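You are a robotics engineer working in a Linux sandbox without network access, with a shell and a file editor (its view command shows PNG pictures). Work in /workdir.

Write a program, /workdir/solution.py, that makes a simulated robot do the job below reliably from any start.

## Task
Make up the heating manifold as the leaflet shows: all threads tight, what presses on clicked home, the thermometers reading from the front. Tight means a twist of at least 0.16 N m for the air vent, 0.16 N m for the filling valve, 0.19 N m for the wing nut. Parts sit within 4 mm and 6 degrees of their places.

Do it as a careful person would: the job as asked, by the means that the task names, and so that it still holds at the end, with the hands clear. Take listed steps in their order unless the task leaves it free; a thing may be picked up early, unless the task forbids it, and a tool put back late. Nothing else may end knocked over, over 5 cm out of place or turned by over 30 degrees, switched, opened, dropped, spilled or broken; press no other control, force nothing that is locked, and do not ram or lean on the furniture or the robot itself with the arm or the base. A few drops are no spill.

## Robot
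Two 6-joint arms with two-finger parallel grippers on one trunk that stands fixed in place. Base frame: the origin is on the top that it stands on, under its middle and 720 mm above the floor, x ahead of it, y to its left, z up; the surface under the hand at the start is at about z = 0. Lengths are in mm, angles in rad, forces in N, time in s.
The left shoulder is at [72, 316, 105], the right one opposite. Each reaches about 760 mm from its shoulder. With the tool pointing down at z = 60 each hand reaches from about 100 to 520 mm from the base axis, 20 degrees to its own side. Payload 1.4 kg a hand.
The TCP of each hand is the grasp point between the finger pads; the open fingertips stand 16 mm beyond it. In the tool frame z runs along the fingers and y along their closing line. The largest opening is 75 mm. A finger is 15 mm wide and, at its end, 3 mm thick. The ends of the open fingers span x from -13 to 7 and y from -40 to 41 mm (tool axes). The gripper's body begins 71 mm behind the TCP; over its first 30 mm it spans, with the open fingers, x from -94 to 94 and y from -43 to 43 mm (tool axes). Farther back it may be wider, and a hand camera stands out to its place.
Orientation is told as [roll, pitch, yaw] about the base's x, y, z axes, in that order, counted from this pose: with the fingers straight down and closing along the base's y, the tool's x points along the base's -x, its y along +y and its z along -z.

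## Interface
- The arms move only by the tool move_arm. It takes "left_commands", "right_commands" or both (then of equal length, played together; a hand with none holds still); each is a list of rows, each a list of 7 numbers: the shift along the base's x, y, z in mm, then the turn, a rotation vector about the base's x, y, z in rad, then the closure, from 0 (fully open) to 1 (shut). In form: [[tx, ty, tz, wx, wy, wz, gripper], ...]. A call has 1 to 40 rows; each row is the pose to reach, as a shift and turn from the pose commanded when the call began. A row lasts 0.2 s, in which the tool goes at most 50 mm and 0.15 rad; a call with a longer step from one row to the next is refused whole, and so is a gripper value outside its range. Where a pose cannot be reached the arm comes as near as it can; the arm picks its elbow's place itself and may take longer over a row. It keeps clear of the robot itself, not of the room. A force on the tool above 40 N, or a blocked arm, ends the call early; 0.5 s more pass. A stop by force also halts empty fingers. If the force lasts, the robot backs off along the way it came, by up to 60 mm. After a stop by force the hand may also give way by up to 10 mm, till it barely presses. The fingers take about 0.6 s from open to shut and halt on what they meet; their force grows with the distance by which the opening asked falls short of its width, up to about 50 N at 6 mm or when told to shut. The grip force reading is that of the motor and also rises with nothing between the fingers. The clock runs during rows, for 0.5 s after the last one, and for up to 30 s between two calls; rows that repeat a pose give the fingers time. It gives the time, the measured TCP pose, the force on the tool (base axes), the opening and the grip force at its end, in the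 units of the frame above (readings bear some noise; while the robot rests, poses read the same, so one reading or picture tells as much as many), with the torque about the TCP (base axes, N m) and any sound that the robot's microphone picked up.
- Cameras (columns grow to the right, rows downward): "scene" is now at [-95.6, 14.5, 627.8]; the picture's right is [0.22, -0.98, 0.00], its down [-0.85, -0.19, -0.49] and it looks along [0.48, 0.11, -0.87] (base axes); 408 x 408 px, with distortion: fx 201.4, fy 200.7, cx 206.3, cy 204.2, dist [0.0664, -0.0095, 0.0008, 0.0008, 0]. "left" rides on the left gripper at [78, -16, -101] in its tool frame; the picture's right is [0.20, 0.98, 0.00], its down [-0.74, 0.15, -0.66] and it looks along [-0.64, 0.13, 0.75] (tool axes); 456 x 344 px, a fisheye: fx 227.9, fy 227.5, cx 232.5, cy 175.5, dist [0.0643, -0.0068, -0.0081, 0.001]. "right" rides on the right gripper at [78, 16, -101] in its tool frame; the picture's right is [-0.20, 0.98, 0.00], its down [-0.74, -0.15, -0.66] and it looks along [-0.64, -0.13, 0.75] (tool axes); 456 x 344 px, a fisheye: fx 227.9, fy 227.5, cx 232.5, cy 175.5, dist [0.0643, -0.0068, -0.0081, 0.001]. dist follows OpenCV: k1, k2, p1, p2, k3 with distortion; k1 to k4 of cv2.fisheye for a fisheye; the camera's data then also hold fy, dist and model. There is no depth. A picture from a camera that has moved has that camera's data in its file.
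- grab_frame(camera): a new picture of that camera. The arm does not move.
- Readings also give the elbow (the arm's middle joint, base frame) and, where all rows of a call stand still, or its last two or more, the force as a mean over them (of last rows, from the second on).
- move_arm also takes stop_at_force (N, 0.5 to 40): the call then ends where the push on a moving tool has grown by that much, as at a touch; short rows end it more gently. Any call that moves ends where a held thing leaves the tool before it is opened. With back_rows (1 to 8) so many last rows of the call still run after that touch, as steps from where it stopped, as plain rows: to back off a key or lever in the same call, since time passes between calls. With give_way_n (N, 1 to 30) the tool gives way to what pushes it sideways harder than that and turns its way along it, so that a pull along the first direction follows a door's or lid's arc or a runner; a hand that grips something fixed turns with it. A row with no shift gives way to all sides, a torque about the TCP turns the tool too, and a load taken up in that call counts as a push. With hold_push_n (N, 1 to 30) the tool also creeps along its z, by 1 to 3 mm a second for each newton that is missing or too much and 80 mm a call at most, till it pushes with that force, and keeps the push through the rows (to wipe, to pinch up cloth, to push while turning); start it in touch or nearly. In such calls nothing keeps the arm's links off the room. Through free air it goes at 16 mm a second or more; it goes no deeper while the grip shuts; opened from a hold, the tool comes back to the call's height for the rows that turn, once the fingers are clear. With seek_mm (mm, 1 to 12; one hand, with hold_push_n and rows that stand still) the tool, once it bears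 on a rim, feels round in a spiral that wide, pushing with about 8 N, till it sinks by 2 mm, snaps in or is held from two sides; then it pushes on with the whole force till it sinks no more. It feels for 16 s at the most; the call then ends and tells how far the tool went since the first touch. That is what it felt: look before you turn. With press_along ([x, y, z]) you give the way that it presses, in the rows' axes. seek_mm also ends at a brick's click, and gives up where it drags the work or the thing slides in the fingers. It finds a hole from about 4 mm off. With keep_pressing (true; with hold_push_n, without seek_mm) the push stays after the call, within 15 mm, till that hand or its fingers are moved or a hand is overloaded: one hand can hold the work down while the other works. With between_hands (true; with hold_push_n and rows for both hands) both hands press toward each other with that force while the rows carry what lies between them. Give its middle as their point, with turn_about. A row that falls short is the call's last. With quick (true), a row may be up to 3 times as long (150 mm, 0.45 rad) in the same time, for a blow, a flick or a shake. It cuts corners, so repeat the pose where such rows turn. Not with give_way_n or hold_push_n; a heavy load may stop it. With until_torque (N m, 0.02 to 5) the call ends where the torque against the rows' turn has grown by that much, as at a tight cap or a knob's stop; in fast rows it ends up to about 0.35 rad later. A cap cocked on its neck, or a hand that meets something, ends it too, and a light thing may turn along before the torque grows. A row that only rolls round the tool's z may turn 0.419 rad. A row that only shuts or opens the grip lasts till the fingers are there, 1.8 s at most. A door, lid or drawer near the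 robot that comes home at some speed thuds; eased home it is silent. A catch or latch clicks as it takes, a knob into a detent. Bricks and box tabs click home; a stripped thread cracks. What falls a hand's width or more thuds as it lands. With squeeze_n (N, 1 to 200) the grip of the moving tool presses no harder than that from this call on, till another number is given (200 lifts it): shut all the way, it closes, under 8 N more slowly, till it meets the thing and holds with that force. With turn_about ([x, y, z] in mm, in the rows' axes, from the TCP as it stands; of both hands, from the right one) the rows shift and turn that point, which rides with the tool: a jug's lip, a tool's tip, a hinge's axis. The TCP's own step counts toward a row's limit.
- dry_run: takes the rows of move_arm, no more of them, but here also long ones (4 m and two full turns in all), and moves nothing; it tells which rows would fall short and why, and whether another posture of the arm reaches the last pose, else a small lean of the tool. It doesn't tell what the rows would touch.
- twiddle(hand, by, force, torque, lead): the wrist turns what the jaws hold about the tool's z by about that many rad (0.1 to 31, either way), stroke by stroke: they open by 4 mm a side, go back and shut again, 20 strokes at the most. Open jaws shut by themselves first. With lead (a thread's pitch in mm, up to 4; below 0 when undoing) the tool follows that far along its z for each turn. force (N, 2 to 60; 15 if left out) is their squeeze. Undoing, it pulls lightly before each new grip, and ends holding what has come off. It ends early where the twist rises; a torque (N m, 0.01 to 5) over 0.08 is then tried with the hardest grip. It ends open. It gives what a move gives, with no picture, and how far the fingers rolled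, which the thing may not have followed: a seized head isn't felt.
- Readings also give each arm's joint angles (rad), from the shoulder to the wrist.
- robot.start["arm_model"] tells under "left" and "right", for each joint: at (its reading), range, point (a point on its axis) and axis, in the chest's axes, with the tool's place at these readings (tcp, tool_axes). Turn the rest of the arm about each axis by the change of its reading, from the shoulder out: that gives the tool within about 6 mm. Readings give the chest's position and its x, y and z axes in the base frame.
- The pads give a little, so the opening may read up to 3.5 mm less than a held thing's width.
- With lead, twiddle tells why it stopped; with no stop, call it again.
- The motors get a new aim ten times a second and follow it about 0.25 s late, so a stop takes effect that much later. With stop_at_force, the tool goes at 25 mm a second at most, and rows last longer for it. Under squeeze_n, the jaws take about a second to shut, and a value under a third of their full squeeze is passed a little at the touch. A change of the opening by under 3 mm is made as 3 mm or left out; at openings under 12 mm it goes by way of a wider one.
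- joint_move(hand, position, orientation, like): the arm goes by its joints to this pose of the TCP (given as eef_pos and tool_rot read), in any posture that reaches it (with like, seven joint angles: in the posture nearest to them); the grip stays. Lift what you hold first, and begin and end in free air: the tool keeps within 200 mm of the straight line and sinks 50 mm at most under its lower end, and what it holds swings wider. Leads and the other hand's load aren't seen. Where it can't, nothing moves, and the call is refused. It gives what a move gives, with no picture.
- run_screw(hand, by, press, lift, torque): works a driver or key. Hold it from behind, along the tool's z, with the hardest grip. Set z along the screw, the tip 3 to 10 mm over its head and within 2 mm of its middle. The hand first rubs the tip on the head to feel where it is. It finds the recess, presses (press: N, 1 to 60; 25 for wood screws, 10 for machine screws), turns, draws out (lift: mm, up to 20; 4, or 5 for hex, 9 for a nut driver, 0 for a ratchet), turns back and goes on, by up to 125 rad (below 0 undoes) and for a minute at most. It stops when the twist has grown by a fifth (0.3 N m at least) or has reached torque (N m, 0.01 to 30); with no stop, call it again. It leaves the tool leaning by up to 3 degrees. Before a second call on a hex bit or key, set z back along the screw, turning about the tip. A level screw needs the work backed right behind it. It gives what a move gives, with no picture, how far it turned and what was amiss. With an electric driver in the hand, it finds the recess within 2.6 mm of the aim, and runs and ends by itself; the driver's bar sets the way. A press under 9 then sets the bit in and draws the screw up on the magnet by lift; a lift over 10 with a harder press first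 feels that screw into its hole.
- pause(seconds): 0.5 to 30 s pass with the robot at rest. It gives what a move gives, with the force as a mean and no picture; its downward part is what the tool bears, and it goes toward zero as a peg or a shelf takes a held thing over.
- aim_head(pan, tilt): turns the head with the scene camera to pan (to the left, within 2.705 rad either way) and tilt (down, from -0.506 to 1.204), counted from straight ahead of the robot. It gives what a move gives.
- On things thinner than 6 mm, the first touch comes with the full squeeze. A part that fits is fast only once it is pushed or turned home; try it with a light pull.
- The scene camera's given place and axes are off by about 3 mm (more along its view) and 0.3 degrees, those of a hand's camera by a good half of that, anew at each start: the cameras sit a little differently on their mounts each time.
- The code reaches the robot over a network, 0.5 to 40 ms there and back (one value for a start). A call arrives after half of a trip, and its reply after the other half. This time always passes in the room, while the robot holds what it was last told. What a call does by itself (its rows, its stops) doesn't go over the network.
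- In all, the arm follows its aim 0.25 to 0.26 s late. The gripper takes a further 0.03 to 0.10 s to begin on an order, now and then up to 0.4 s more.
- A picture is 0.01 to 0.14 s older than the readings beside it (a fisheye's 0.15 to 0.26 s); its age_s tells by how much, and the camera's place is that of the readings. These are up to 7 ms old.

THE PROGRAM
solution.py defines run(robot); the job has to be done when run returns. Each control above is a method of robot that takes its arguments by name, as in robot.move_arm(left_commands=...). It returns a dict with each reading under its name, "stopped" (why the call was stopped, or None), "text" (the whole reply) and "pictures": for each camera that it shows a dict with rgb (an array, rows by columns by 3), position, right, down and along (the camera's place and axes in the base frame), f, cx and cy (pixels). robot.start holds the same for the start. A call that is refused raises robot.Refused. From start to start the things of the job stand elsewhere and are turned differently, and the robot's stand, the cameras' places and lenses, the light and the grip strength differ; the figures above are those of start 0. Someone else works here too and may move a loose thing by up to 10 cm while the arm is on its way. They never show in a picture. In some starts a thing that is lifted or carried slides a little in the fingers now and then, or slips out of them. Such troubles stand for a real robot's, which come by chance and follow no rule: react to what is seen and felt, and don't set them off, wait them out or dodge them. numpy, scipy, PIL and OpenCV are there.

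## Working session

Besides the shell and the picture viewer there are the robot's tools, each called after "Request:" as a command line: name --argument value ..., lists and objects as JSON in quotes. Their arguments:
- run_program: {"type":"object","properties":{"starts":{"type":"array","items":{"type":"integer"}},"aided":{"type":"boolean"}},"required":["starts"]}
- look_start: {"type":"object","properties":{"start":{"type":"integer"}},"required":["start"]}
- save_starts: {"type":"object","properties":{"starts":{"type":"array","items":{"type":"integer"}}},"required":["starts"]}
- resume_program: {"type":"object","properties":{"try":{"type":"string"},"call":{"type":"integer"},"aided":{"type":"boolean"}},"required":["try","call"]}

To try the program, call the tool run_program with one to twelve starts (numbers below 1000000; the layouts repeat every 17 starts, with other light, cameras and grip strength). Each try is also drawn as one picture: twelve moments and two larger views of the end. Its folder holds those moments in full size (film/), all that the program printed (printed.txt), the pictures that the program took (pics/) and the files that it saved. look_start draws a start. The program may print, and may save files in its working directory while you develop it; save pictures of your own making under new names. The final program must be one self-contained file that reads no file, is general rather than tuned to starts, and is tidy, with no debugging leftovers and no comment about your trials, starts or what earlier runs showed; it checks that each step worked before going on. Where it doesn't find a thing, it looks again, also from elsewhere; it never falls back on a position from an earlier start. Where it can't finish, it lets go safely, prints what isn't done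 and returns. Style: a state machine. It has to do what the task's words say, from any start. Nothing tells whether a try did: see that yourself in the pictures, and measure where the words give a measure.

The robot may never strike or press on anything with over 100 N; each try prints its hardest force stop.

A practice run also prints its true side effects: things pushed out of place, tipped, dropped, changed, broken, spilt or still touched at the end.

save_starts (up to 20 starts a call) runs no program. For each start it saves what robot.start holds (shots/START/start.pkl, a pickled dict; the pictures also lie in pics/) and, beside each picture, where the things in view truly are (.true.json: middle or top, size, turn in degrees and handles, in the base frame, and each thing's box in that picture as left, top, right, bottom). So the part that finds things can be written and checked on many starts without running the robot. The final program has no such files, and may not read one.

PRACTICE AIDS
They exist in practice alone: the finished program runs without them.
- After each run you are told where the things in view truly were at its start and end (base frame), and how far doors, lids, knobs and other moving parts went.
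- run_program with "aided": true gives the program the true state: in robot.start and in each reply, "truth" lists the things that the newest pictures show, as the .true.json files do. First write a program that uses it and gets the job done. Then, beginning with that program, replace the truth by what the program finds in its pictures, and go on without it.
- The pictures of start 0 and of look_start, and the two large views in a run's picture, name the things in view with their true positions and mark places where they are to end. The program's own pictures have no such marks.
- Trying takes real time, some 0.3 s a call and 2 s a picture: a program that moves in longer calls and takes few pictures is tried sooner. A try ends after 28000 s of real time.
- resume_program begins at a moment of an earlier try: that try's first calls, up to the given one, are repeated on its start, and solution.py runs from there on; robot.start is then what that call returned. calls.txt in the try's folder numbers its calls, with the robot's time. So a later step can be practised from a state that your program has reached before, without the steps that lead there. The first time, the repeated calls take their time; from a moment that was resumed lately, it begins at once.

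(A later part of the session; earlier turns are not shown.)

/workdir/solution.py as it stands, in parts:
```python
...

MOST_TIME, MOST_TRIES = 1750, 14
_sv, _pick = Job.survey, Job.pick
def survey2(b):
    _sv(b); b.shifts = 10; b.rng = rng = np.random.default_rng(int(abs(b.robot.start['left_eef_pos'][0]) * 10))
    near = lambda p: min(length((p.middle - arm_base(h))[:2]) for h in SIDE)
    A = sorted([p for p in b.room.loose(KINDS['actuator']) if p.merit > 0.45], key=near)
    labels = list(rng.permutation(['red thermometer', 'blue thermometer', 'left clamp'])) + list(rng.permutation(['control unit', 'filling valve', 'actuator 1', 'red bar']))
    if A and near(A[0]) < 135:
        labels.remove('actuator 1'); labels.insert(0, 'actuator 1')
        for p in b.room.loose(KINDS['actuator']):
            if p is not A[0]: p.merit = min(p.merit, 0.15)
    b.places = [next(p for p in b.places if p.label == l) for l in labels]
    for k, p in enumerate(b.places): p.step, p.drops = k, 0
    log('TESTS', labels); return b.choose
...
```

```bash
cd /workdir; (timeout 420 python3 dev/fake.py 0 > v/f0.out 2>&1 &) ; timeout 420 python3 dev/fake.py 1 > v/f1.out 2>&1; for k in 0 1; do grep -n "TESTS\|DROP\|LOST\|EXCEP\|Error\|HELD\|PLAN\|TROUBLE\|forms" v/f$k/log.txt | cut -c1-200 | head -30; tail -3 v/f$k.out; done
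```

```text
8: 428 296 TESTS [np.str_('blue thermometer'), np.str_('red thermometer'), np.str_('left clamp'), np.str_('filling valve'), np.str_('red bar'), np.str_('actuator 1'), np.str_('control unit')]
10: 428 296 NO PLAN blue thermometer []
13: 532 390 PLAN blue thermometer [357 -40 24.1] merit 0.23 left cost 3.9378514 final False tilt 0.916
15: 541 394    forms [('blue thermometer on edge', np.float64(0.0), np.float64(0.1))]
16: 541 394    forms [('blue thermometer on edge', np.float64(0.0), np.float64(0.1))]
18: 541 394 TROUBLE the blue thermometer on edge is not where it was
22: 541 394 NO PLAN blue thermometer []
25: 698 510 PLAN blue thermometer [332 140 24.7] merit 0.27 left cost 2.0315375 final False tilt 0.393
28: 705 514    forms [('blue thermometer leaning', np.float64(0.0), np.float64(0.2))]
29: 705 514    forms [('blue thermometer leaning', np.float64(0.0), np.float64(0.2))]
31: 705 514 TROUBLE the blue thermometer leaning is not where it was
35: 705 514 NO PLAN blue thermometer []
38: 846 651 PLAN blue thermometer [347 -11.4 24.1] merit 0.15 right cost 7.812758 final False tilt 0
40: 859 656    forms [('blue thermometer on edge', np.float64(0.0), np.float64(0.0))]
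41: 859 656    forms [('blue thermometer on edge', np.float64(0.0), np.float64(0.0))]
43: 859 656 TROUBLE the blue thermometer on edge is not where it was
47: 859 656 NO PLAN blue thermometer []
50: 998 765 PLAN blue thermometer [332 80.2 24.7] merit 0.408 right cost 0.73666394 final False tilt 0.393
52:1013 772    forms [('blue thermometer leaning', np.float64(0.0), np.float64(0.1))]
53:1013 772    forms [('blue thermometer leaning', np.float64(0.0), np.float64(0.1))]
55:1013 772 TROUBLE the blue thermometer leaning is not where it was
59:1013 772 NO PLAN blue thermometer []
62:1143 892 PLAN blue thermometer [347 41.8 24.1] merit 0.357 left cost 7.8904824 final False tilt 0
64:1153 896    forms [('blue thermometer on edge', np.float64(0.0), np.float64(0.0))]
65:1153 896    forms [('blue thermometer on edge', np.float64(0.0), np.float64(0.0))]
67:1153 896 TROUBLE the blue thermometer on edge is not where it was
71:1153 896 NO PLAN blue thermometer []
74:1280 1000 PLAN blue thermometer [331 -28.2 24.7] merit 0.501 left cost 20.491108 final False tilt 0.648
76:1295 1007    forms [('blue thermometer leaning', np.float64(0.0), np.float64(0.0))]
77:1295 1007    forms [('blue thermometer leaning', np.float64(0.0), np.float64(0.0))]
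t 1877.3148856281953
true right [ 0.001 -0.001  0.008  0.003 -0.011  0.011  0.754 -0.793 -2.463  0.001 -0.021  0.003  0.008  0.013  0.005] [  79.49    17.154 -102.161]
true left [-0.017 -0.002 -0.015 -0.022 -0.011 -0.009  0.754 -0.793 -2.463  0.001 -0.021  0.003  0.008  0.013  0.005] [  78.805  -14.165 -101.093]
8: 415 292 TESTS [np.str_('blue thermometer'), np.str_('red thermometer'), np.str_('left clamp'), np.str_('red bar'), np.str_('actuator 1'), np.str_('filling valve'), np.str_('control unit')]
10: 415 292 NO PLAN blue thermometer []
13: 511 373 PLAN blue thermometer [345 -145 24.1] merit 0.384 left cost 3.9514966 final False tilt 0.916
15: 525 379    forms [('blue thermometer on edge', np.float64(0.0), np.float64(0.2))]
16: 525 379    forms [('blue thermometer on edge', np.float64(0.0), np.float64(0.2))]
18: 525 379 TROUBLE the blue thermometer on edge is not where it was
22: 525 379 NO PLAN blue thermometer []
25: 671 495 NO PLAN blue thermometer [array([352.171,  52.558,  24.1  ])]
28: 800 595 PLAN blue thermometer [336 42.6 24.7] merit 0.522 right cost 16.11365 final False tilt 0.3
30: 812 601    forms [('blue thermometer leaning', np.float64(0.07), np.float64(0.1))]
31: 812 601    forms [('blue thermometer leaning', np.float64(0.07), np.float64(0.1))]
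33: 812 601 TROUBLE the blue thermometer leaning is not where it was
37: 812 601 NO PLAN blue thermometer []
40: 935 697 PLAN blue thermometer [360 48.4 24.1] merit 0.43 right cost 3.9480984 final False tilt 0.916
42: 948 703    forms [('blue thermometer on edge', np.float64(0.0), np.float64(0.0))]
43: 948 703    forms [('blue thermometer on edge', np.float64(0.0), np.float64(0.0))]
45: 948 703 TROUBLE the blue thermometer on edge is not where it was
49: 948 703 NO PLAN blue thermometer []
52:1068 801 NO PLAN blue thermometer [array([323.073,  34.827,  24.1  ])]
55:1209 918 PLAN blue thermometer [328 -5.42 24.1] merit 0.325 left cost 7.2056913 final False tilt 0
58:1225 925    forms [('blue thermometer on edge', np.float64(0.0), np.float64(0.2))]
59:1225 925    forms [('blue thermometer on edge', np.float64(0.0), np.float64(0.2))]
61:1225 925 TROUBLE the blue thermometer on edge is not where it was
65:1225 925 NO PLAN blue thermometer []
68:1350 1025 PLAN blue thermometer [332 -71.1 24.7] merit 0.459 right cost 0.7201867 final False tilt 0.393
71:1357 1029    forms [('blue thermometer leaning', np.float64(0.5), np.float64(1.1))]
73:1357 1029 TROUBLE the blue thermometer leaning lies otherwise than thought
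77:1357 1029 PLAN blue thermometer [319 -69.6 25.8] merit 0.496 right cost 1.0315623 final False tilt 0.261
80:1361 1033    forms [('blue thermometer leaning', np.float64(0.0), np.float64(1.1))]
81:1361 1033    forms [('blue thermometer leaning', np.float64(0.0), np.float64(1.1))]
t 1791.7510080631803
true right [ 0.002  0.007  0.004 -0.039  0.019  0.013  2.074  4.93  -3.207 -0.008 -0.014  0.003  0.004  0.011  0.009] [  76.939   17.849 -100.554]
true left [-0.005 -0.001 -0.006  0.018  0.001 -0.009  2.074  4.93  -3.207 -0.008 -0.014  0.003  0.004  0.011  0.009] [  76.057  -16.907 -100.695]
```

```bash
cd /workdir; cp solution.py v/keep.py; sed -i "s/^    if A and near(A\[0\]) < 135:/    labels = ['left clamp','actuator 1','control unit']\n    if 0:/; s/^MOST_TIME, MOST_TRIES = 1750/MOST_TIME, MOST_TRIES = 650/" solution.py; timeout 300 python3 dev/fake.py 1 > v/f1.out 2>&1; cp v/keep.py solution.py; grep -n "TESTS\|DROP\|LOST\|EXCEP\|Error\|HELD\|PLAN\|TROUBLE\|forms" v/f1/log.txt | cut -c1-200 | head -30; tail -3 v/f1.out
```

```text
8: 415 292 TESTS ['left clamp', 'actuator 1', 'control unit']
10: 415 292 PLAN left clamp [403 -320 8.53] merit 0.59 right cost 0.41109177 final True tilt 0.393
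17: 429 303 HELD PROPER clamp drops 0
18: 437 306 DROP clamp forced tilt 1.16 at [481 -424 88.6]
19: 443 311    LOST clamp [471 -417 0] [('clamp on its back', array([ 556., -314.,    9.]), np.float64(0.42)), ('clamp on its back', array([ 488., -421.,    9.]), np.float64(0.34))]
21: 443 339 PLAN left clamp [556 -314 8.53] merit 0.419 right cost 5.865073 final False tilt 0.654
23: 455 343    forms [('clamp', np.float64(0.42), np.float64(3.9)), ('clamp on its back', np.float64(0.43), np.float64(0.7))]
25: 455 343 TROUBLE the clamp on its back lies otherwise than thought
29: 455 401 PLAN left clamp [488 -421 8.53] merit 0.339 right cost 5.8668985 final False tilt 0.654
32: 470 405    forms [('clamp on its back', np.float64(0.6), np.float64(3.4))]
40: 503 423    LOST clamp on its back [247 -525 0] [('clamp on its back', array([ 546., -297.,   14.]), np.float64(0.8))]
43: 503 453 PLAN left clamp [546 -297 13.7] merit 0.8 right cost 4.183852 final False tilt 0.79
45: 517 457    forms [('clamp on its back', np.float64(0.0), np.float64(5.4))]
46: 517 457    forms [('clamp on its back', np.float64(0.0), np.float64(5.4))]
48: 517 457 TROUBLE the clamp on its back is not where it was
52: 517 457 NO PLAN left clamp []
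55: 522 461 NO PLAN left clamp [array([ 540.92 , -340.388,    8.525]), array([ 532.837, -320.319,    8.525])]
58: 528 495 PLAN left clamp [551 -350 8.53] merit 0.325 right cost 11.3200245 final False tilt 0.393
64: 547 506 TROUBLE the fingers did not close on the clamp on its back as they should
68: 547 506 NO PLAN left clamp [array([ 533.671, -320.211,    8.529])]
71: 551 542 PLAN left clamp [512 -281 8.53] merit 0.364 right cost 5.8661985 final False tilt 0.654
77: 571 553 TROUBLE the fingers did not close on the clamp on its back as they should
81: 571 586 PLAN left clamp [512 -281 8.53] merit 0.364 right cost 8.866199 final False tilt 0.654
87: 587 597 TROUBLE the fingers did not close on the clamp on its back as they should
91: 587 630 PLAN left clamp [512 -281 8.53] merit 0.364 right cost 9.521604 final False tilt 0
97: 604 640 TROUBLE the fingers did not close on the clamp on its back as they should
101: 604 674 PLAN left clamp [512 -281 8.53] merit 0.364 right cost 10.339022 final False tilt 0.131
107: 627 686 TROUBLE the fingers did not close on the clamp on its back as they should
111: 627 686 NO PLAN left clamp [array([ 532.388, -319.634,    9.57 ])]
114: 631 690 NO PLAN left clamp [array([ 533.361, -319.749,    8.525])]
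t 649.5178684040052
true right [ 0.002  0.007  0.004 -0.039  0.019  0.013  2.074  4.93  -3.207 -0.008 -0.014  0.003  0.004  0.011  0.009] [  76.939   17.849 -100.554]
true left [-0.005 -0.001 -0.006  0.018  0.001 -0.009  2.074  4.93  -3.207 -0.008 -0.014  0.003  0.004  0.011  0.009] [  76.057  -16.907 -100.695]
```

```bash
cd /workdir && ls && wc -l src/*.py && cat dev/drop.py && tail -5 solution.py
```

```text
bak
dev
pics
runs
shots
solution.py
src
start0
v
   112 src/a_geom.py
   136 src/b_shape.py
   293 src/c_parts.py
   245 src/d_vision.py
    68 src/e_kin.py
   416 src/f_arm.py
   330 src/g_room.py
   315 src/h_plan.py
   249 src/i_bench.py
   223 src/j_hands.py
   300 src/k_join.py
   207 src/l_job.py
  2894 total

MOST_TIME, MOST_TRIES = 1750, 14
_sv, _pick = Job.survey, Job.pick
def survey2(b):
    _sv(b); b.shifts = 10; b.rng = rng = np.random.default_rng(int(abs(b.robot.start['left_eef_pos'][0]) * 10))
    near = lambda p: min(length((p.middle - arm_base(h))[:2]) for h in SIDE)
    A = sorted([p for p in b.room.loose(KINDS['actuator']) if p.merit > 0.45], key=near)
    labels = list(rng.permutation(['red thermometer', 'blue thermometer', 'left clamp'])) + list(rng.permutation(['control unit', 'filling valve', 'actuator 1', 'red bar']))
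    if A and near(A[0]) < 135:
        labels.remove('actuator 1'); labels.insert(0, 'actuator 1')
        for p in b.room.loose(KINDS['actuator']):
            if p is not A[0]: p.merit = min(p.merit, 0.15)
    b.places = [next(p for p in b.places if p.label == l) for l in labels]
    for k, p in enumerate(b.places): p.step, p.drops = k, 0
    log('TESTS', labels); return b.choose
def pick2(b):
    s = _pick(b)
    return s if b.move.part.kind is not b.move.part.kind.proper else b.drop
def drop(b):
    arm, part, place, rng = b.move.arm, b.move.part, b.place, b.rng; kind = part.kind
    log('HELD PROPER', kind.name, 'drops', place.drops)
    if place.drops >= (2 if 'thermo' in kind.name or 'clamp' in kind.name else 1):
        place.done = True; b.move.stops = b.refuges(part); b.lay_down(arm, b.move.stops); return b.choose
    place.drops += 1
    real = place.drops == 2 or 'bar' in kind.name
    if real: turns, h = [np.linalg.inv(shift(*part.pose[:3, 3])) @ part.settled(part.middle + EZ)], 110
    elif 'thermo' in kind.name: turns, h = [spin(EY, a) @ spin(EZ, z) for a in (rng.choice([1.2, 1.5, 1.9]),) for z in np.arange(0, 6.2, 0.26)], 70
    elif 'clamp' in kind.name: turns, h = [spin(EX, a) for a in (1.15, -1.15)], 70
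    elif 'unit' in kind.name: turns, h = [spin(EY, a) for a in (1.1, -1.1)], 60
    else: turns, h = [spin(EY, 2.85) @ spin(EZ, z) for z in np.arange(0, 6.2, 0.26)], 12
    (P,), costs = b.planner.stations(part, [kind.rests[-1]])
    P = P[np.argsort(-b.planner.margins(part, P) + rng.uniform(0, 10, len(P)))[:40]]
    T = np.array([shift(*p[:2, 3], h) @ spin(EZ, rng.uniform(0, 7)) @ kind.turned_over(shift(*-t[:3, 3]) @ t) for p in P for t in turns for _ in range(1 + 4 * (len(turns) < 3))])
    for extra in (0, 30, 60):
        try: k = b.carry(arm, shift(z=extra) @ T, False, 5); break
        except NoWay: k = None
    log('DROP', kind.name, 'real' if real else 'forced', 'tilt', angle_between((arm.tool() @ arm.held)[:3, 2], EZ), 'at', apply(arm.tool() @ arm.held, kind.middle))
    for p in b.room.loose(kind):
        if p is not part: p.merit = min(p.merit, 0.15)
    if kind.count > 1: b.planner.ignore = [p for p in b.room.loose(kind) if p is not part]
    arm.grip(OPEN); b.lose(arm); place.tries = 0
    return b.choose
_plan = Planner.plan
def plan2(s, part, goal, least=0):
    if part.kind is part.kind.proper and any(length(p.middle - part.middle) < 25 for p in getattr(s, 'ignore', ())): return None
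    return _plan(s, part, goal, least)
Planner.plan = plan2
Job.survey, Job.pick, Job.drop = survey2, pick2, drop
Job.choose = _choose
    if part.kind is part.kind.proper and any(length(p.middle - part.middle) < 25 for p in getattr(s, 'ignore', ())): return None
    return _plan(s, part, goal, least)
Planner.plan = plan2
Job.survey, Job.pick, Job.drop = survey2, pick2, drop
Job.choose = _choose
```

Request:
run_program --starts '[62,57,60,53,56,65]'

```text
start 62: the program ran to its end; ended at 1770 s after 1542 calls; force stops 0; side effects: wj flow dial on the floor; picture: runs/021_start62/film.png
truly, at the start (base frame, mm): red-ended bar middle [213.0, 48.0, 26.0], turned 82.0 degrees; blue-ended bar middle [248.0, -354.0, 26.0], turned -89.0 degrees; clamp middle [401.0, -613.0, 9.0], turned -18.0 degrees; clamp middle [519.0, -401.0, 9.0], turned 2.0 degrees; control unit middle [568.0, 175.0, 17.0], turned -80.0 degrees; wing nut middle [337.0, -643.0, 9.0], turned 12.0 degrees; wing nut middle [696.0, -526.0, 9.0], turned 137.0 degrees; flow meter middle [346.0, 94.0, 28.0], turned -64.0 degrees; flow meter middle [409.0, 79.0, 28.0], turned -101.0 degrees; flow meter middle [377.0, 165.0, 28.0], turned -119.0 degrees; flow meter middle [414.0, 275.0, 12.0], turned -171.0 degrees; actuator middle [134.0, -220.0, 20.0], turned 137.0 degrees; actuator middle [708.0, -431.0, 20.0], turned 62.0 degrees; actuator middle [385.0, -378.0, 20.0], turned 94.0 degrees; actuator middle [263.0, -636.0, 20.0], turned 68.0 degrees; red thermometer middle [509.0, 63.0, 13.0], turned -99.0 degrees
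truly, at the end (base frame, mm): red-ended bar middle [258.0, 65.0, 26.0], turned 75.0 degrees; blue-ended bar middle [248.0, -354.0, 26.0], turned -89.0 degrees; clamp middle [401.0, -613.0, 9.0], turned -18.0 degrees; clamp middle [320.0, -552.0, 9.0], turned 121.0 degrees; control unit middle [569.0, 176.0, 17.0], turned -79.0 degrees; wing nut middle [337.0, -643.0, 9.0], turned 12.0 degrees; wing nut middle [696.0, -526.0, 9.0], turned 137.0 degrees; flow meter middle [346.0, 94.0, 28.0], turned -64.0 degrees; flow meter middle [409.0, 79.0, 28.0], turned -101.0 degrees; flow meter middle [377.0, 165.0, 28.0], turned -119.0 degrees; flow meter middle [421.0, 271.0, 13.0], turned -51.0 degrees; actuator middle [127.0, -26.0, 25.0], turned -70.0 degrees; actuator middle [708.0, -431.0, 20.0], turned 62.0 degrees; actuator middle [385.0, -378.0, 20.0], turned 94.0 degrees; actuator middle [263.0, -636.0, 20.0], turned 68.0 degrees; blue thermometer middle [476.0, 172.0, 13.0], turned -59.0 degrees
trouble: the right arm has no clear way
trouble: the left arm has no clear way
trouble: the left arm has no clear way
trouble: the hand does not get down to the red thermometer on its face
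trouble: the red thermometer on its face lies otherwise than thought
trouble: the left arm was stopped (stopped in row 19 (left hand): the held thing left the tool; the commanded pose is now the measured one)
trouble: the red thermometer leaning is not where it was
trouble: the red thermometer on edge is not where it was
trouble: the red thermometer leaning is not where it was
trouble: what was taken for the clamp is the clamp on its back
trouble: there is no room to set the blue thermometer on its face down
trouble: the blue thermometer lies otherwise than thought
not done: red thermometer, control unit

start 57: the program ran to its end; ended at 1376 s after 1557 calls; force stops 0; side effects: none; picture: runs/021_start57/film.png
truly, at the start (base frame, mm): red-ended bar middle [223.0, 170.0, 26.0], turned 82.0 degrees; blue-ended bar middle [213.0, -277.0, 26.0], turned -101.0 degrees; clamp middle [579.0, -350.0, 9.0], turned -33.0 degrees; clamp middle [384.0, -467.0, 9.0], turned -94.0 degrees; control unit middle [524.0, 174.0, 17.0], turned 116.0 degrees; wing nut middle [486.0, -529.0, 9.0], turned 68.0 degrees; wing nut middle [602.0, -463.0, 9.0], turned -60.0 degrees; flow meter middle [348.0, 146.0, 28.0], turned -90.0 degrees; flow meter middle [383.0, 221.0, 28.0], turned -117.0 degrees; flow meter middle [441.0, 228.0, 28.0], turned -114.0 degrees; flow meter middle [426.0, 386.0, 12.0], turned -54.0 degrees; actuator middle [442.0, -315.0, 20.0], turned 82.0 degrees; actuator middle [334.0, -318.0, 20.0], turned -92.0 degrees; actuator middle [469.0, -403.0, 20.0], turned 111.0 degrees; actuator middle [365.0, -410.0, 20.0], turned -168.0 degrees; red thermometer middle [410.0, 157.0, 13.0], turned -81.0 degrees
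truly, at the end (base frame, mm): red-ended bar middle [215.0, 172.0, 26.0], turned 85.0 degrees; blue-ended bar middle [213.0, -276.0, 26.0], turned -101.0 degrees; clamp middle [478.0, 382.0, 9.0], turned -148.0 degrees; clamp middle [384.0, -467.0, 9.0], turned -94.0 degrees; control unit middle [525.0, 172.0, 17.0], turned 116.0 degrees; wing nut middle [486.0, -529.0, 9.0], turned 68.0 degrees; wing nut middle [602.0, -463.0, 9.0], turned -60.0 degrees; flow meter middle [352.0, 151.0, 28.0], turned -87.0 degrees; flow meter middle [383.0, 221.0, 28.0], turned -117.0 degrees; flow meter middle [444.0, 221.0, 28.0], turned -109.0 degrees; flow meter middle [418.0, 379.0, 13.0], turned -129.0 degrees; actuator middle [442.0, -315.0, 20.0], turned 82.0 degrees; actuator middle [334.0, -318.0, 20.0], turned -92.0 degrees; actuator middle [469.0, -403.0, 20.0], turned 111.0 degrees; actuator middle [365.0, -410.0, 20.0], turned -168.0 degrees; red thermometer middle [343.0, 320.0, 13.0], turned 5.0 degrees
trouble: the blue thermometer lies otherwise than thought
trouble: the blue thermometer lies otherwise than thought
trouble: the blue thermometer lies otherwise than thought
trouble: the red thermometer lies otherwise than thought
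trouble: there is no room to set the red thermometer on its face down
trouble: the left arm was stopped (it fell short)
trouble: there is no room to set the red thermometer on its face down
trouble: the red thermometer lies otherwise than thought
trouble: what was taken for the clamp is the clamp on its back
trouble: the clamp on its side is not where it was
trouble: what was taken for the clamp is the clamp on its back
trouble: the right arm was stopped (stopped in row 10 (right hand): the arm was blocked (forearm on something outside); the commanded pose is now the measured one)
trouble: the clamp on its back lies otherwise than thought
trouble: the left arm was stopped (stopped in row 7 (left hand): the held thing left the tool; the commanded pose is now the measured one)
trouble: what was taken for the clamp on its side is the clamp on its back
trouble: what was taken for the clamp on its back is the clamp
not done: left clamp, red bar, control unit, actuator 1, filling valve

start 60: the program ran to its end; ended at 945 s after 871 calls; force stops 0; side effects: none; picture: runs/021_start60/film.png
truly, at the start (base frame, mm): red-ended bar middle [185.0, 139.0, 26.0], turned 100.0 degrees; blue-ended bar middle [181.0, -315.0, 26.0], turned -84.0 degrees; clamp middle [299.0, -412.0, 9.0], turned -169.0 degrees; clamp middle [442.0, -363.0, 9.0], turned -179.0 degrees; control unit middle [517.0, 327.0, 17.0], turned 40.0 degrees; wing nut middle [497.0, -485.0, 9.0], turned 79.0 degrees; wing nut middle [545.0, -307.0, 9.0], turned 141.0 degrees; flow meter middle [348.0, 114.0, 28.0], turned -109.0 degrees; flow meter middle [283.0, 147.0, 28.0], turned -91.0 degrees; flow meter middle [327.0, 234.0, 12.0], turned 14.0 degrees; flow meter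 middle [394.0, 359.0, 12.0], turned 92.0 degrees; actuator middle [382.0, -420.0, 20.0], turned 103.0 degrees; actuator middle [500.0, -384.0, 20.0], turned -84.0 degrees; actuator middle [350.0, -604.0, 20.0], turned 59.0 degrees; red thermometer middle [402.0, 95.0, 13.0], turned 178.0 degrees; blue thermometer middle [400.0, 203.0, 13.0], turned -89.0 degrees
truly, at the end (base frame, mm): red-ended bar middle [185.0, 139.0, 26.0], turned 100.0 degrees; blue-ended bar middle [181.0, -315.0, 26.0], turned -84.0 degrees; clamp middle [380.0, -460.0, 10.0], turned -100.0 degrees; clamp middle [252.0, 308.0, 9.0], turned -179.0 degrees; control unit middle [517.0, 327.0, 17.0], turned 40.0 degrees; wing nut middle [497.0, -485.0, 9.0], turned 79.0 degrees; wing nut middle [545.0, -307.0, 9.0], turned 141.0 degrees; flow meter middle [348.0, 114.0, 28.0], turned -109.0 degrees; flow meter middle [283.0, 147.0, 28.0], turned -91.0 degrees; flow meter middle [327.0, 234.0, 12.0], turned 14.0 degrees; flow meter middle [394.0, 359.0, 12.0], turned 92.0 degrees; actuator middle [414.0, -412.0, 20.0], turned 15.0 degrees; actuator middle [500.0, -384.0, 20.0], turned -84.0 degrees; actuator middle [429.0, -663.0, 20.0], turned 152.0 degrees; actuator middle [478.0, -642.0, 20.0], turned -38.0 degrees; red thermometer middle [402.0, 95.0, 13.0], turned 178.0 degrees
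trouble: what was taken for the clamp is the clamp on its back
trouble: what was taken for the clamp is the clamp on its back
trouble: the clamp lies otherwise than thought
trouble: the clamp is not where it was
trouble: the clamp on its back is not where it was
trouble: the clamp is not where it was
trouble: what was taken for the clamp on its back is the clamp on its side
trouble: the clamp is not where it was
trouble: the clamp is not where it was
not done: left clamp, blue thermometer, red thermometer, actuator 1, filling valve, red bar, control unit

start 53: the program ran to its end; ended at 1815 s after 1733 calls; force stops 2, the hardest at 46 N; side effects: none; picture: runs/021_start53/film.png
truly, at the start (base frame, mm): red-ended bar middle [213.0, 182.0, 26.0], turned -90.0 degrees; blue-ended bar middle [178.0, -228.0, 26.0], turned 90.0 degrees; clamp middle [495.0, -423.0, 9.0], turned -93.0 degrees; clamp middle [239.0, -525.0, 9.0], turned 97.0 degrees; control unit middle [523.0, 273.0, 17.0], turned 165.0 degrees; wing nut middle [432.0, -369.0, 9.0], turned -11.0 degrees; wing nut middle [301.0, -413.0, 9.0], turned -28.0 degrees; flow meter middle [419.0, 183.0, 28.0], turned -86.0 degrees; flow meter middle [357.0, 187.0, 28.0], turned -102.0 degrees; flow meter middle [326.0, 282.0, 28.0], turned -120.0 degrees; flow meter middle [403.0, 361.0, 28.0], turned -79.0 degrees; actuator middle [480.0, -486.0, 20.0], turned 157.0 degrees; actuator middle [300.0, -266.0, 20.0], turned -108.0 degrees; actuator middle [424.0, -269.0, 20.0], turned -122.0 degrees; actuator middle [561.0, -513.0, 20.0], turned 169.0 degrees; red thermometer middle [477.0, 152.0, 13.0], turned -78.0 degrees
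truly, at the end (base frame, mm): 
trouble: the right arm was stopped (stopped in row 7 (right hand): the held thing left the tool; the commanded pose is now the measured one)
trouble: the right arm was stopped (stopped in row 4 (right hand): the held thing left the tool; the commanded pose is now the measured one)
trouble: the fingers did not close on the clamp as they should
trouble: the clamp lies otherwise than thought
trouble: there is no room to set the red thermometer on edge down
trouble: there is no room to set the red thermometer on edge down
trouble: the red thermometer lies otherwise than thought
trouble: there is no room to set the red thermometer on edge down
trouble: the blue thermometer on edge lies otherwise than thought
trouble: the left arm was stopped (stopped in row 10 (left hand): the force on the tool passed its limit at 44 N (the readings are from after the stop) (hand on the robot's body); the commanded pose is now the measured one)
trouble: the blue thermometer on edge lies otherwise than thought
trouble: the blue thermometer on edge lies otherwise than thought
trouble: the left arm was stopped (stopped in row 10 (left hand): the force on the tool passed its limit at 46 N (the readings are from after the stop) (hand on the robot's body); the commanded pose is now the measured one)
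trouble: the blue thermometer lies otherwise than thought
trouble: the blue thermometer on edge lies otherwise than thought
trouble: the blue thermometer on edge lies otherwise than thought
trouble: the blue thermometer on edge lies otherwise than thought
trouble: the blue thermometer on edge lies otherwise than thought
trouble: the blue thermometer on edge lies otherwise than thought
trouble: the blue thermometer on edge lies otherwise than thought
trouble: the blue thermometer on edge lies otherwise than thought
trouble: the blue thermometer on edge lies otherwise than thought
trouble: the blue thermometer on edge lies otherwise than thought
trouble: the blue thermometer on edge lies otherwise than thought
trouble: the blue thermometer lies otherwise than thought
not done: blue thermometer, red bar, filling valve, control unit, actuator 1

start 56: the program ran to its end; ended at 623 s after 464 calls; force stops 0; side effects: none; picture: runs/021_start56/film.png
truly, at the start (base frame, mm): red-ended bar middle [196.0, 439.0, 26.0], turned 92.0 degrees; blue-ended bar middle [179.0, -19.0, 26.0], turned -79.0 degrees; clamp middle [452.0, -119.0, 9.0], turned 110.0 degrees; clamp middle [610.0, -212.0, 9.0], turned 173.0 degrees; control unit middle [596.0, 456.0, 17.0], turned 104.0 degrees; wing nut middle [298.0, -52.0, 9.0], turned 64.0 degrees; wing nut middle [299.0, -249.0, 9.0], turned -108.0 degrees; flow meter middle [331.0, 386.0, 28.0], turned -79.0 degrees; flow meter middle [279.0, 335.0, 28.0], turned -93.0 degrees; flow meter middle [360.0, 438.0, 28.0], turned -127.0 degrees; flow meter middle [401.0, 536.0, 12.0], turned 141.0 degrees; actuator middle [478.0, -263.0, 20.0], turned 103.0 degrees; actuator middle [309.0, -127.0,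 20.0], turned -93.0 degrees; actuator middle [374.0, -317.0, 20.0], turned -76.0 degrees; actuator middle [481.0, -366.0, 20.0], turned 7.0 degrees; red thermometer middle [434.0, 361.0, 13.0], turned -83.0 degrees
truly, at the end (base frame, mm): red-ended bar middle [196.0, 439.0, 26.0], turned 92.0 degrees; blue-ended bar middle [179.0, -19.0, 26.0], turned -79.0 degrees; clamp middle [472.0, -138.0, 9.0], turned 117.0 degrees; clamp middle [610.0, -212.0, 9.0], turned 173.0 degrees; control unit middle [596.0, 456.0, 17.0], turned 104.0 degrees; wing nut middle [295.0, -50.0, 9.0], turned 155.0 degrees; wing nut middle [302.0, -250.0, 9.0], turned -18.0 degrees; flow meter middle [331.0, 386.0, 28.0], turned -79.0 degrees; flow meter middle [279.0, 335.0, 28.0], turned -93.0 degrees; flow meter middle [360.0, 438.0, 28.0], turned -127.0 degrees; flow meter middle [401.0, 536.0, 12.0], turned 141.0 degrees; actuator middle [484.0, -270.0, 20.0], turned 167.0 degrees; actuator middle [309.0, -127.0, 20.0], turned -93.0 degrees; actuator middle [374.0, -317.0, 20.0], turned -76.0 degrees; actuator middle [481.0, -366.0, 20.0], turned 7.0 degrees; red thermometer middle [434.0, 361.0, 13.0], turned -83.0 degrees
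trouble: the fingers did not close on the clamp as they should
trouble: what was taken for the clamp is the clamp on its back
trouble: there is no room to set the clamp on its back down
trouble: the fingers did not close on the clamp on its back as they should
trouble: the fingers did not close on the clamp on its back as they should
trouble: the fingers did not close on the clamp on its back as they should
trouble: the fingers did not close on the clamp on its back as they should
trouble: what was taken for the clamp on its back is the clamp
not done: left clamp, blue thermometer, red thermometer, control unit, red bar, filling valve, actuator 1

start 65: the program ran to its end; ended at 1878 s after 1626 calls; force stops 0; side effects: none; picture: runs/021_start65/film.png
truly, at the start (base frame, mm): red-ended bar middle [238.0, 118.0, 26.0], turned -86.0 degrees; blue-ended bar middle [190.0, -383.0, 26.0], turned 93.0 degrees; clamp middle [670.0, -344.0, 9.0], turned 165.0 degrees; clamp middle [438.0, -306.0, 9.0], turned -135.0 degrees; control unit middle [482.0, 415.0, 17.0], turned -85.0 degrees; wing nut middle [408.0, -505.0, 9.0], turned -97.0 degrees; wing nut middle [570.0, -495.0, 9.0], turned 17.0 degrees; flow meter middle [316.0, 191.0, 28.0], turned -70.0 degrees; flow meter middle [355.0, 246.0, 28.0], turned -89.0 degrees; flow meter middle [419.0, 351.0, 28.0], turned -84.0 degrees; flow meter middle [358.0, 314.0, 28.0], turned -59.0 degrees; actuator middle [354.0, -429.0, 20.0], turned -158.0 degrees; actuator middle [322.0, -581.0, 20.0], turned -37.0 degrees; actuator middle [214.0, -128.0, 20.0], turned -17.0 degrees; actuator middle [595.0, -593.0, 20.0], turned -18.0 degrees; red thermometer middle [417.0, 189.0, 13.0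], turned -60.0 degrees
truly, at the end (base frame, mm): red-ended bar middle [193.0, 148.0, 48.0], turned -130.0 degrees; blue-ended bar middle [190.0, -383.0, 26.0], turned 93.0 degrees; clamp middle [670.0, -344.0, 9.0], turned 165.0 degrees; clamp middle [331.0, -496.0, 9.0], turned -60.0 degrees; control unit middle [133.0, 67.0, 17.0], turned -68.0 degrees; wing nut middle [408.0, -505.0, 9.0], turned -97.0 degrees; wing nut middle [570.0, -495.0, 9.0], turned 17.0 degrees; flow meter middle [327.0, 190.0, 28.0], turned -65.0 degrees; flow meter middle [385.0, 233.0, 28.0], turned -70.0 degrees; flow meter middle [419.0, 351.0, 28.0], turned -84.0 degrees; flow meter middle [358.0, 314.0, 28.0], turned -59.0 degrees; actuator middle [354.0, -429.0, 20.0], turned -158.0 degrees; actuator middle [322.0, -581.0, 20.0], turned -37.0 degrees; actuator middle [214.0, -128.0, 20.0], turned -17.0 degrees; actuator middle [595.0, -593.0, 20.0], turned -18.0 degrees; red thermometer middle [479.0, -426.0, 13.0], turned 130.0 degrees
trouble: the clamp is not where it was
trouble: the blue thermometer on edge lies otherwise than thought
trouble: the blue thermometer on edge lies otherwise than thought
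trouble: the blue thermometer on edge lies otherwise than thought
trouble: there is no room to set the blue thermometer on edge down
trouble: there is no room to set the blue thermometer on edge down
trouble: the blue thermometer lies otherwise than thought
trouble: there is no room to set the control unit on its back down
trouble: the red bar is not where it was
not done: red thermometer, red bar, actuator 1, filling valve
```

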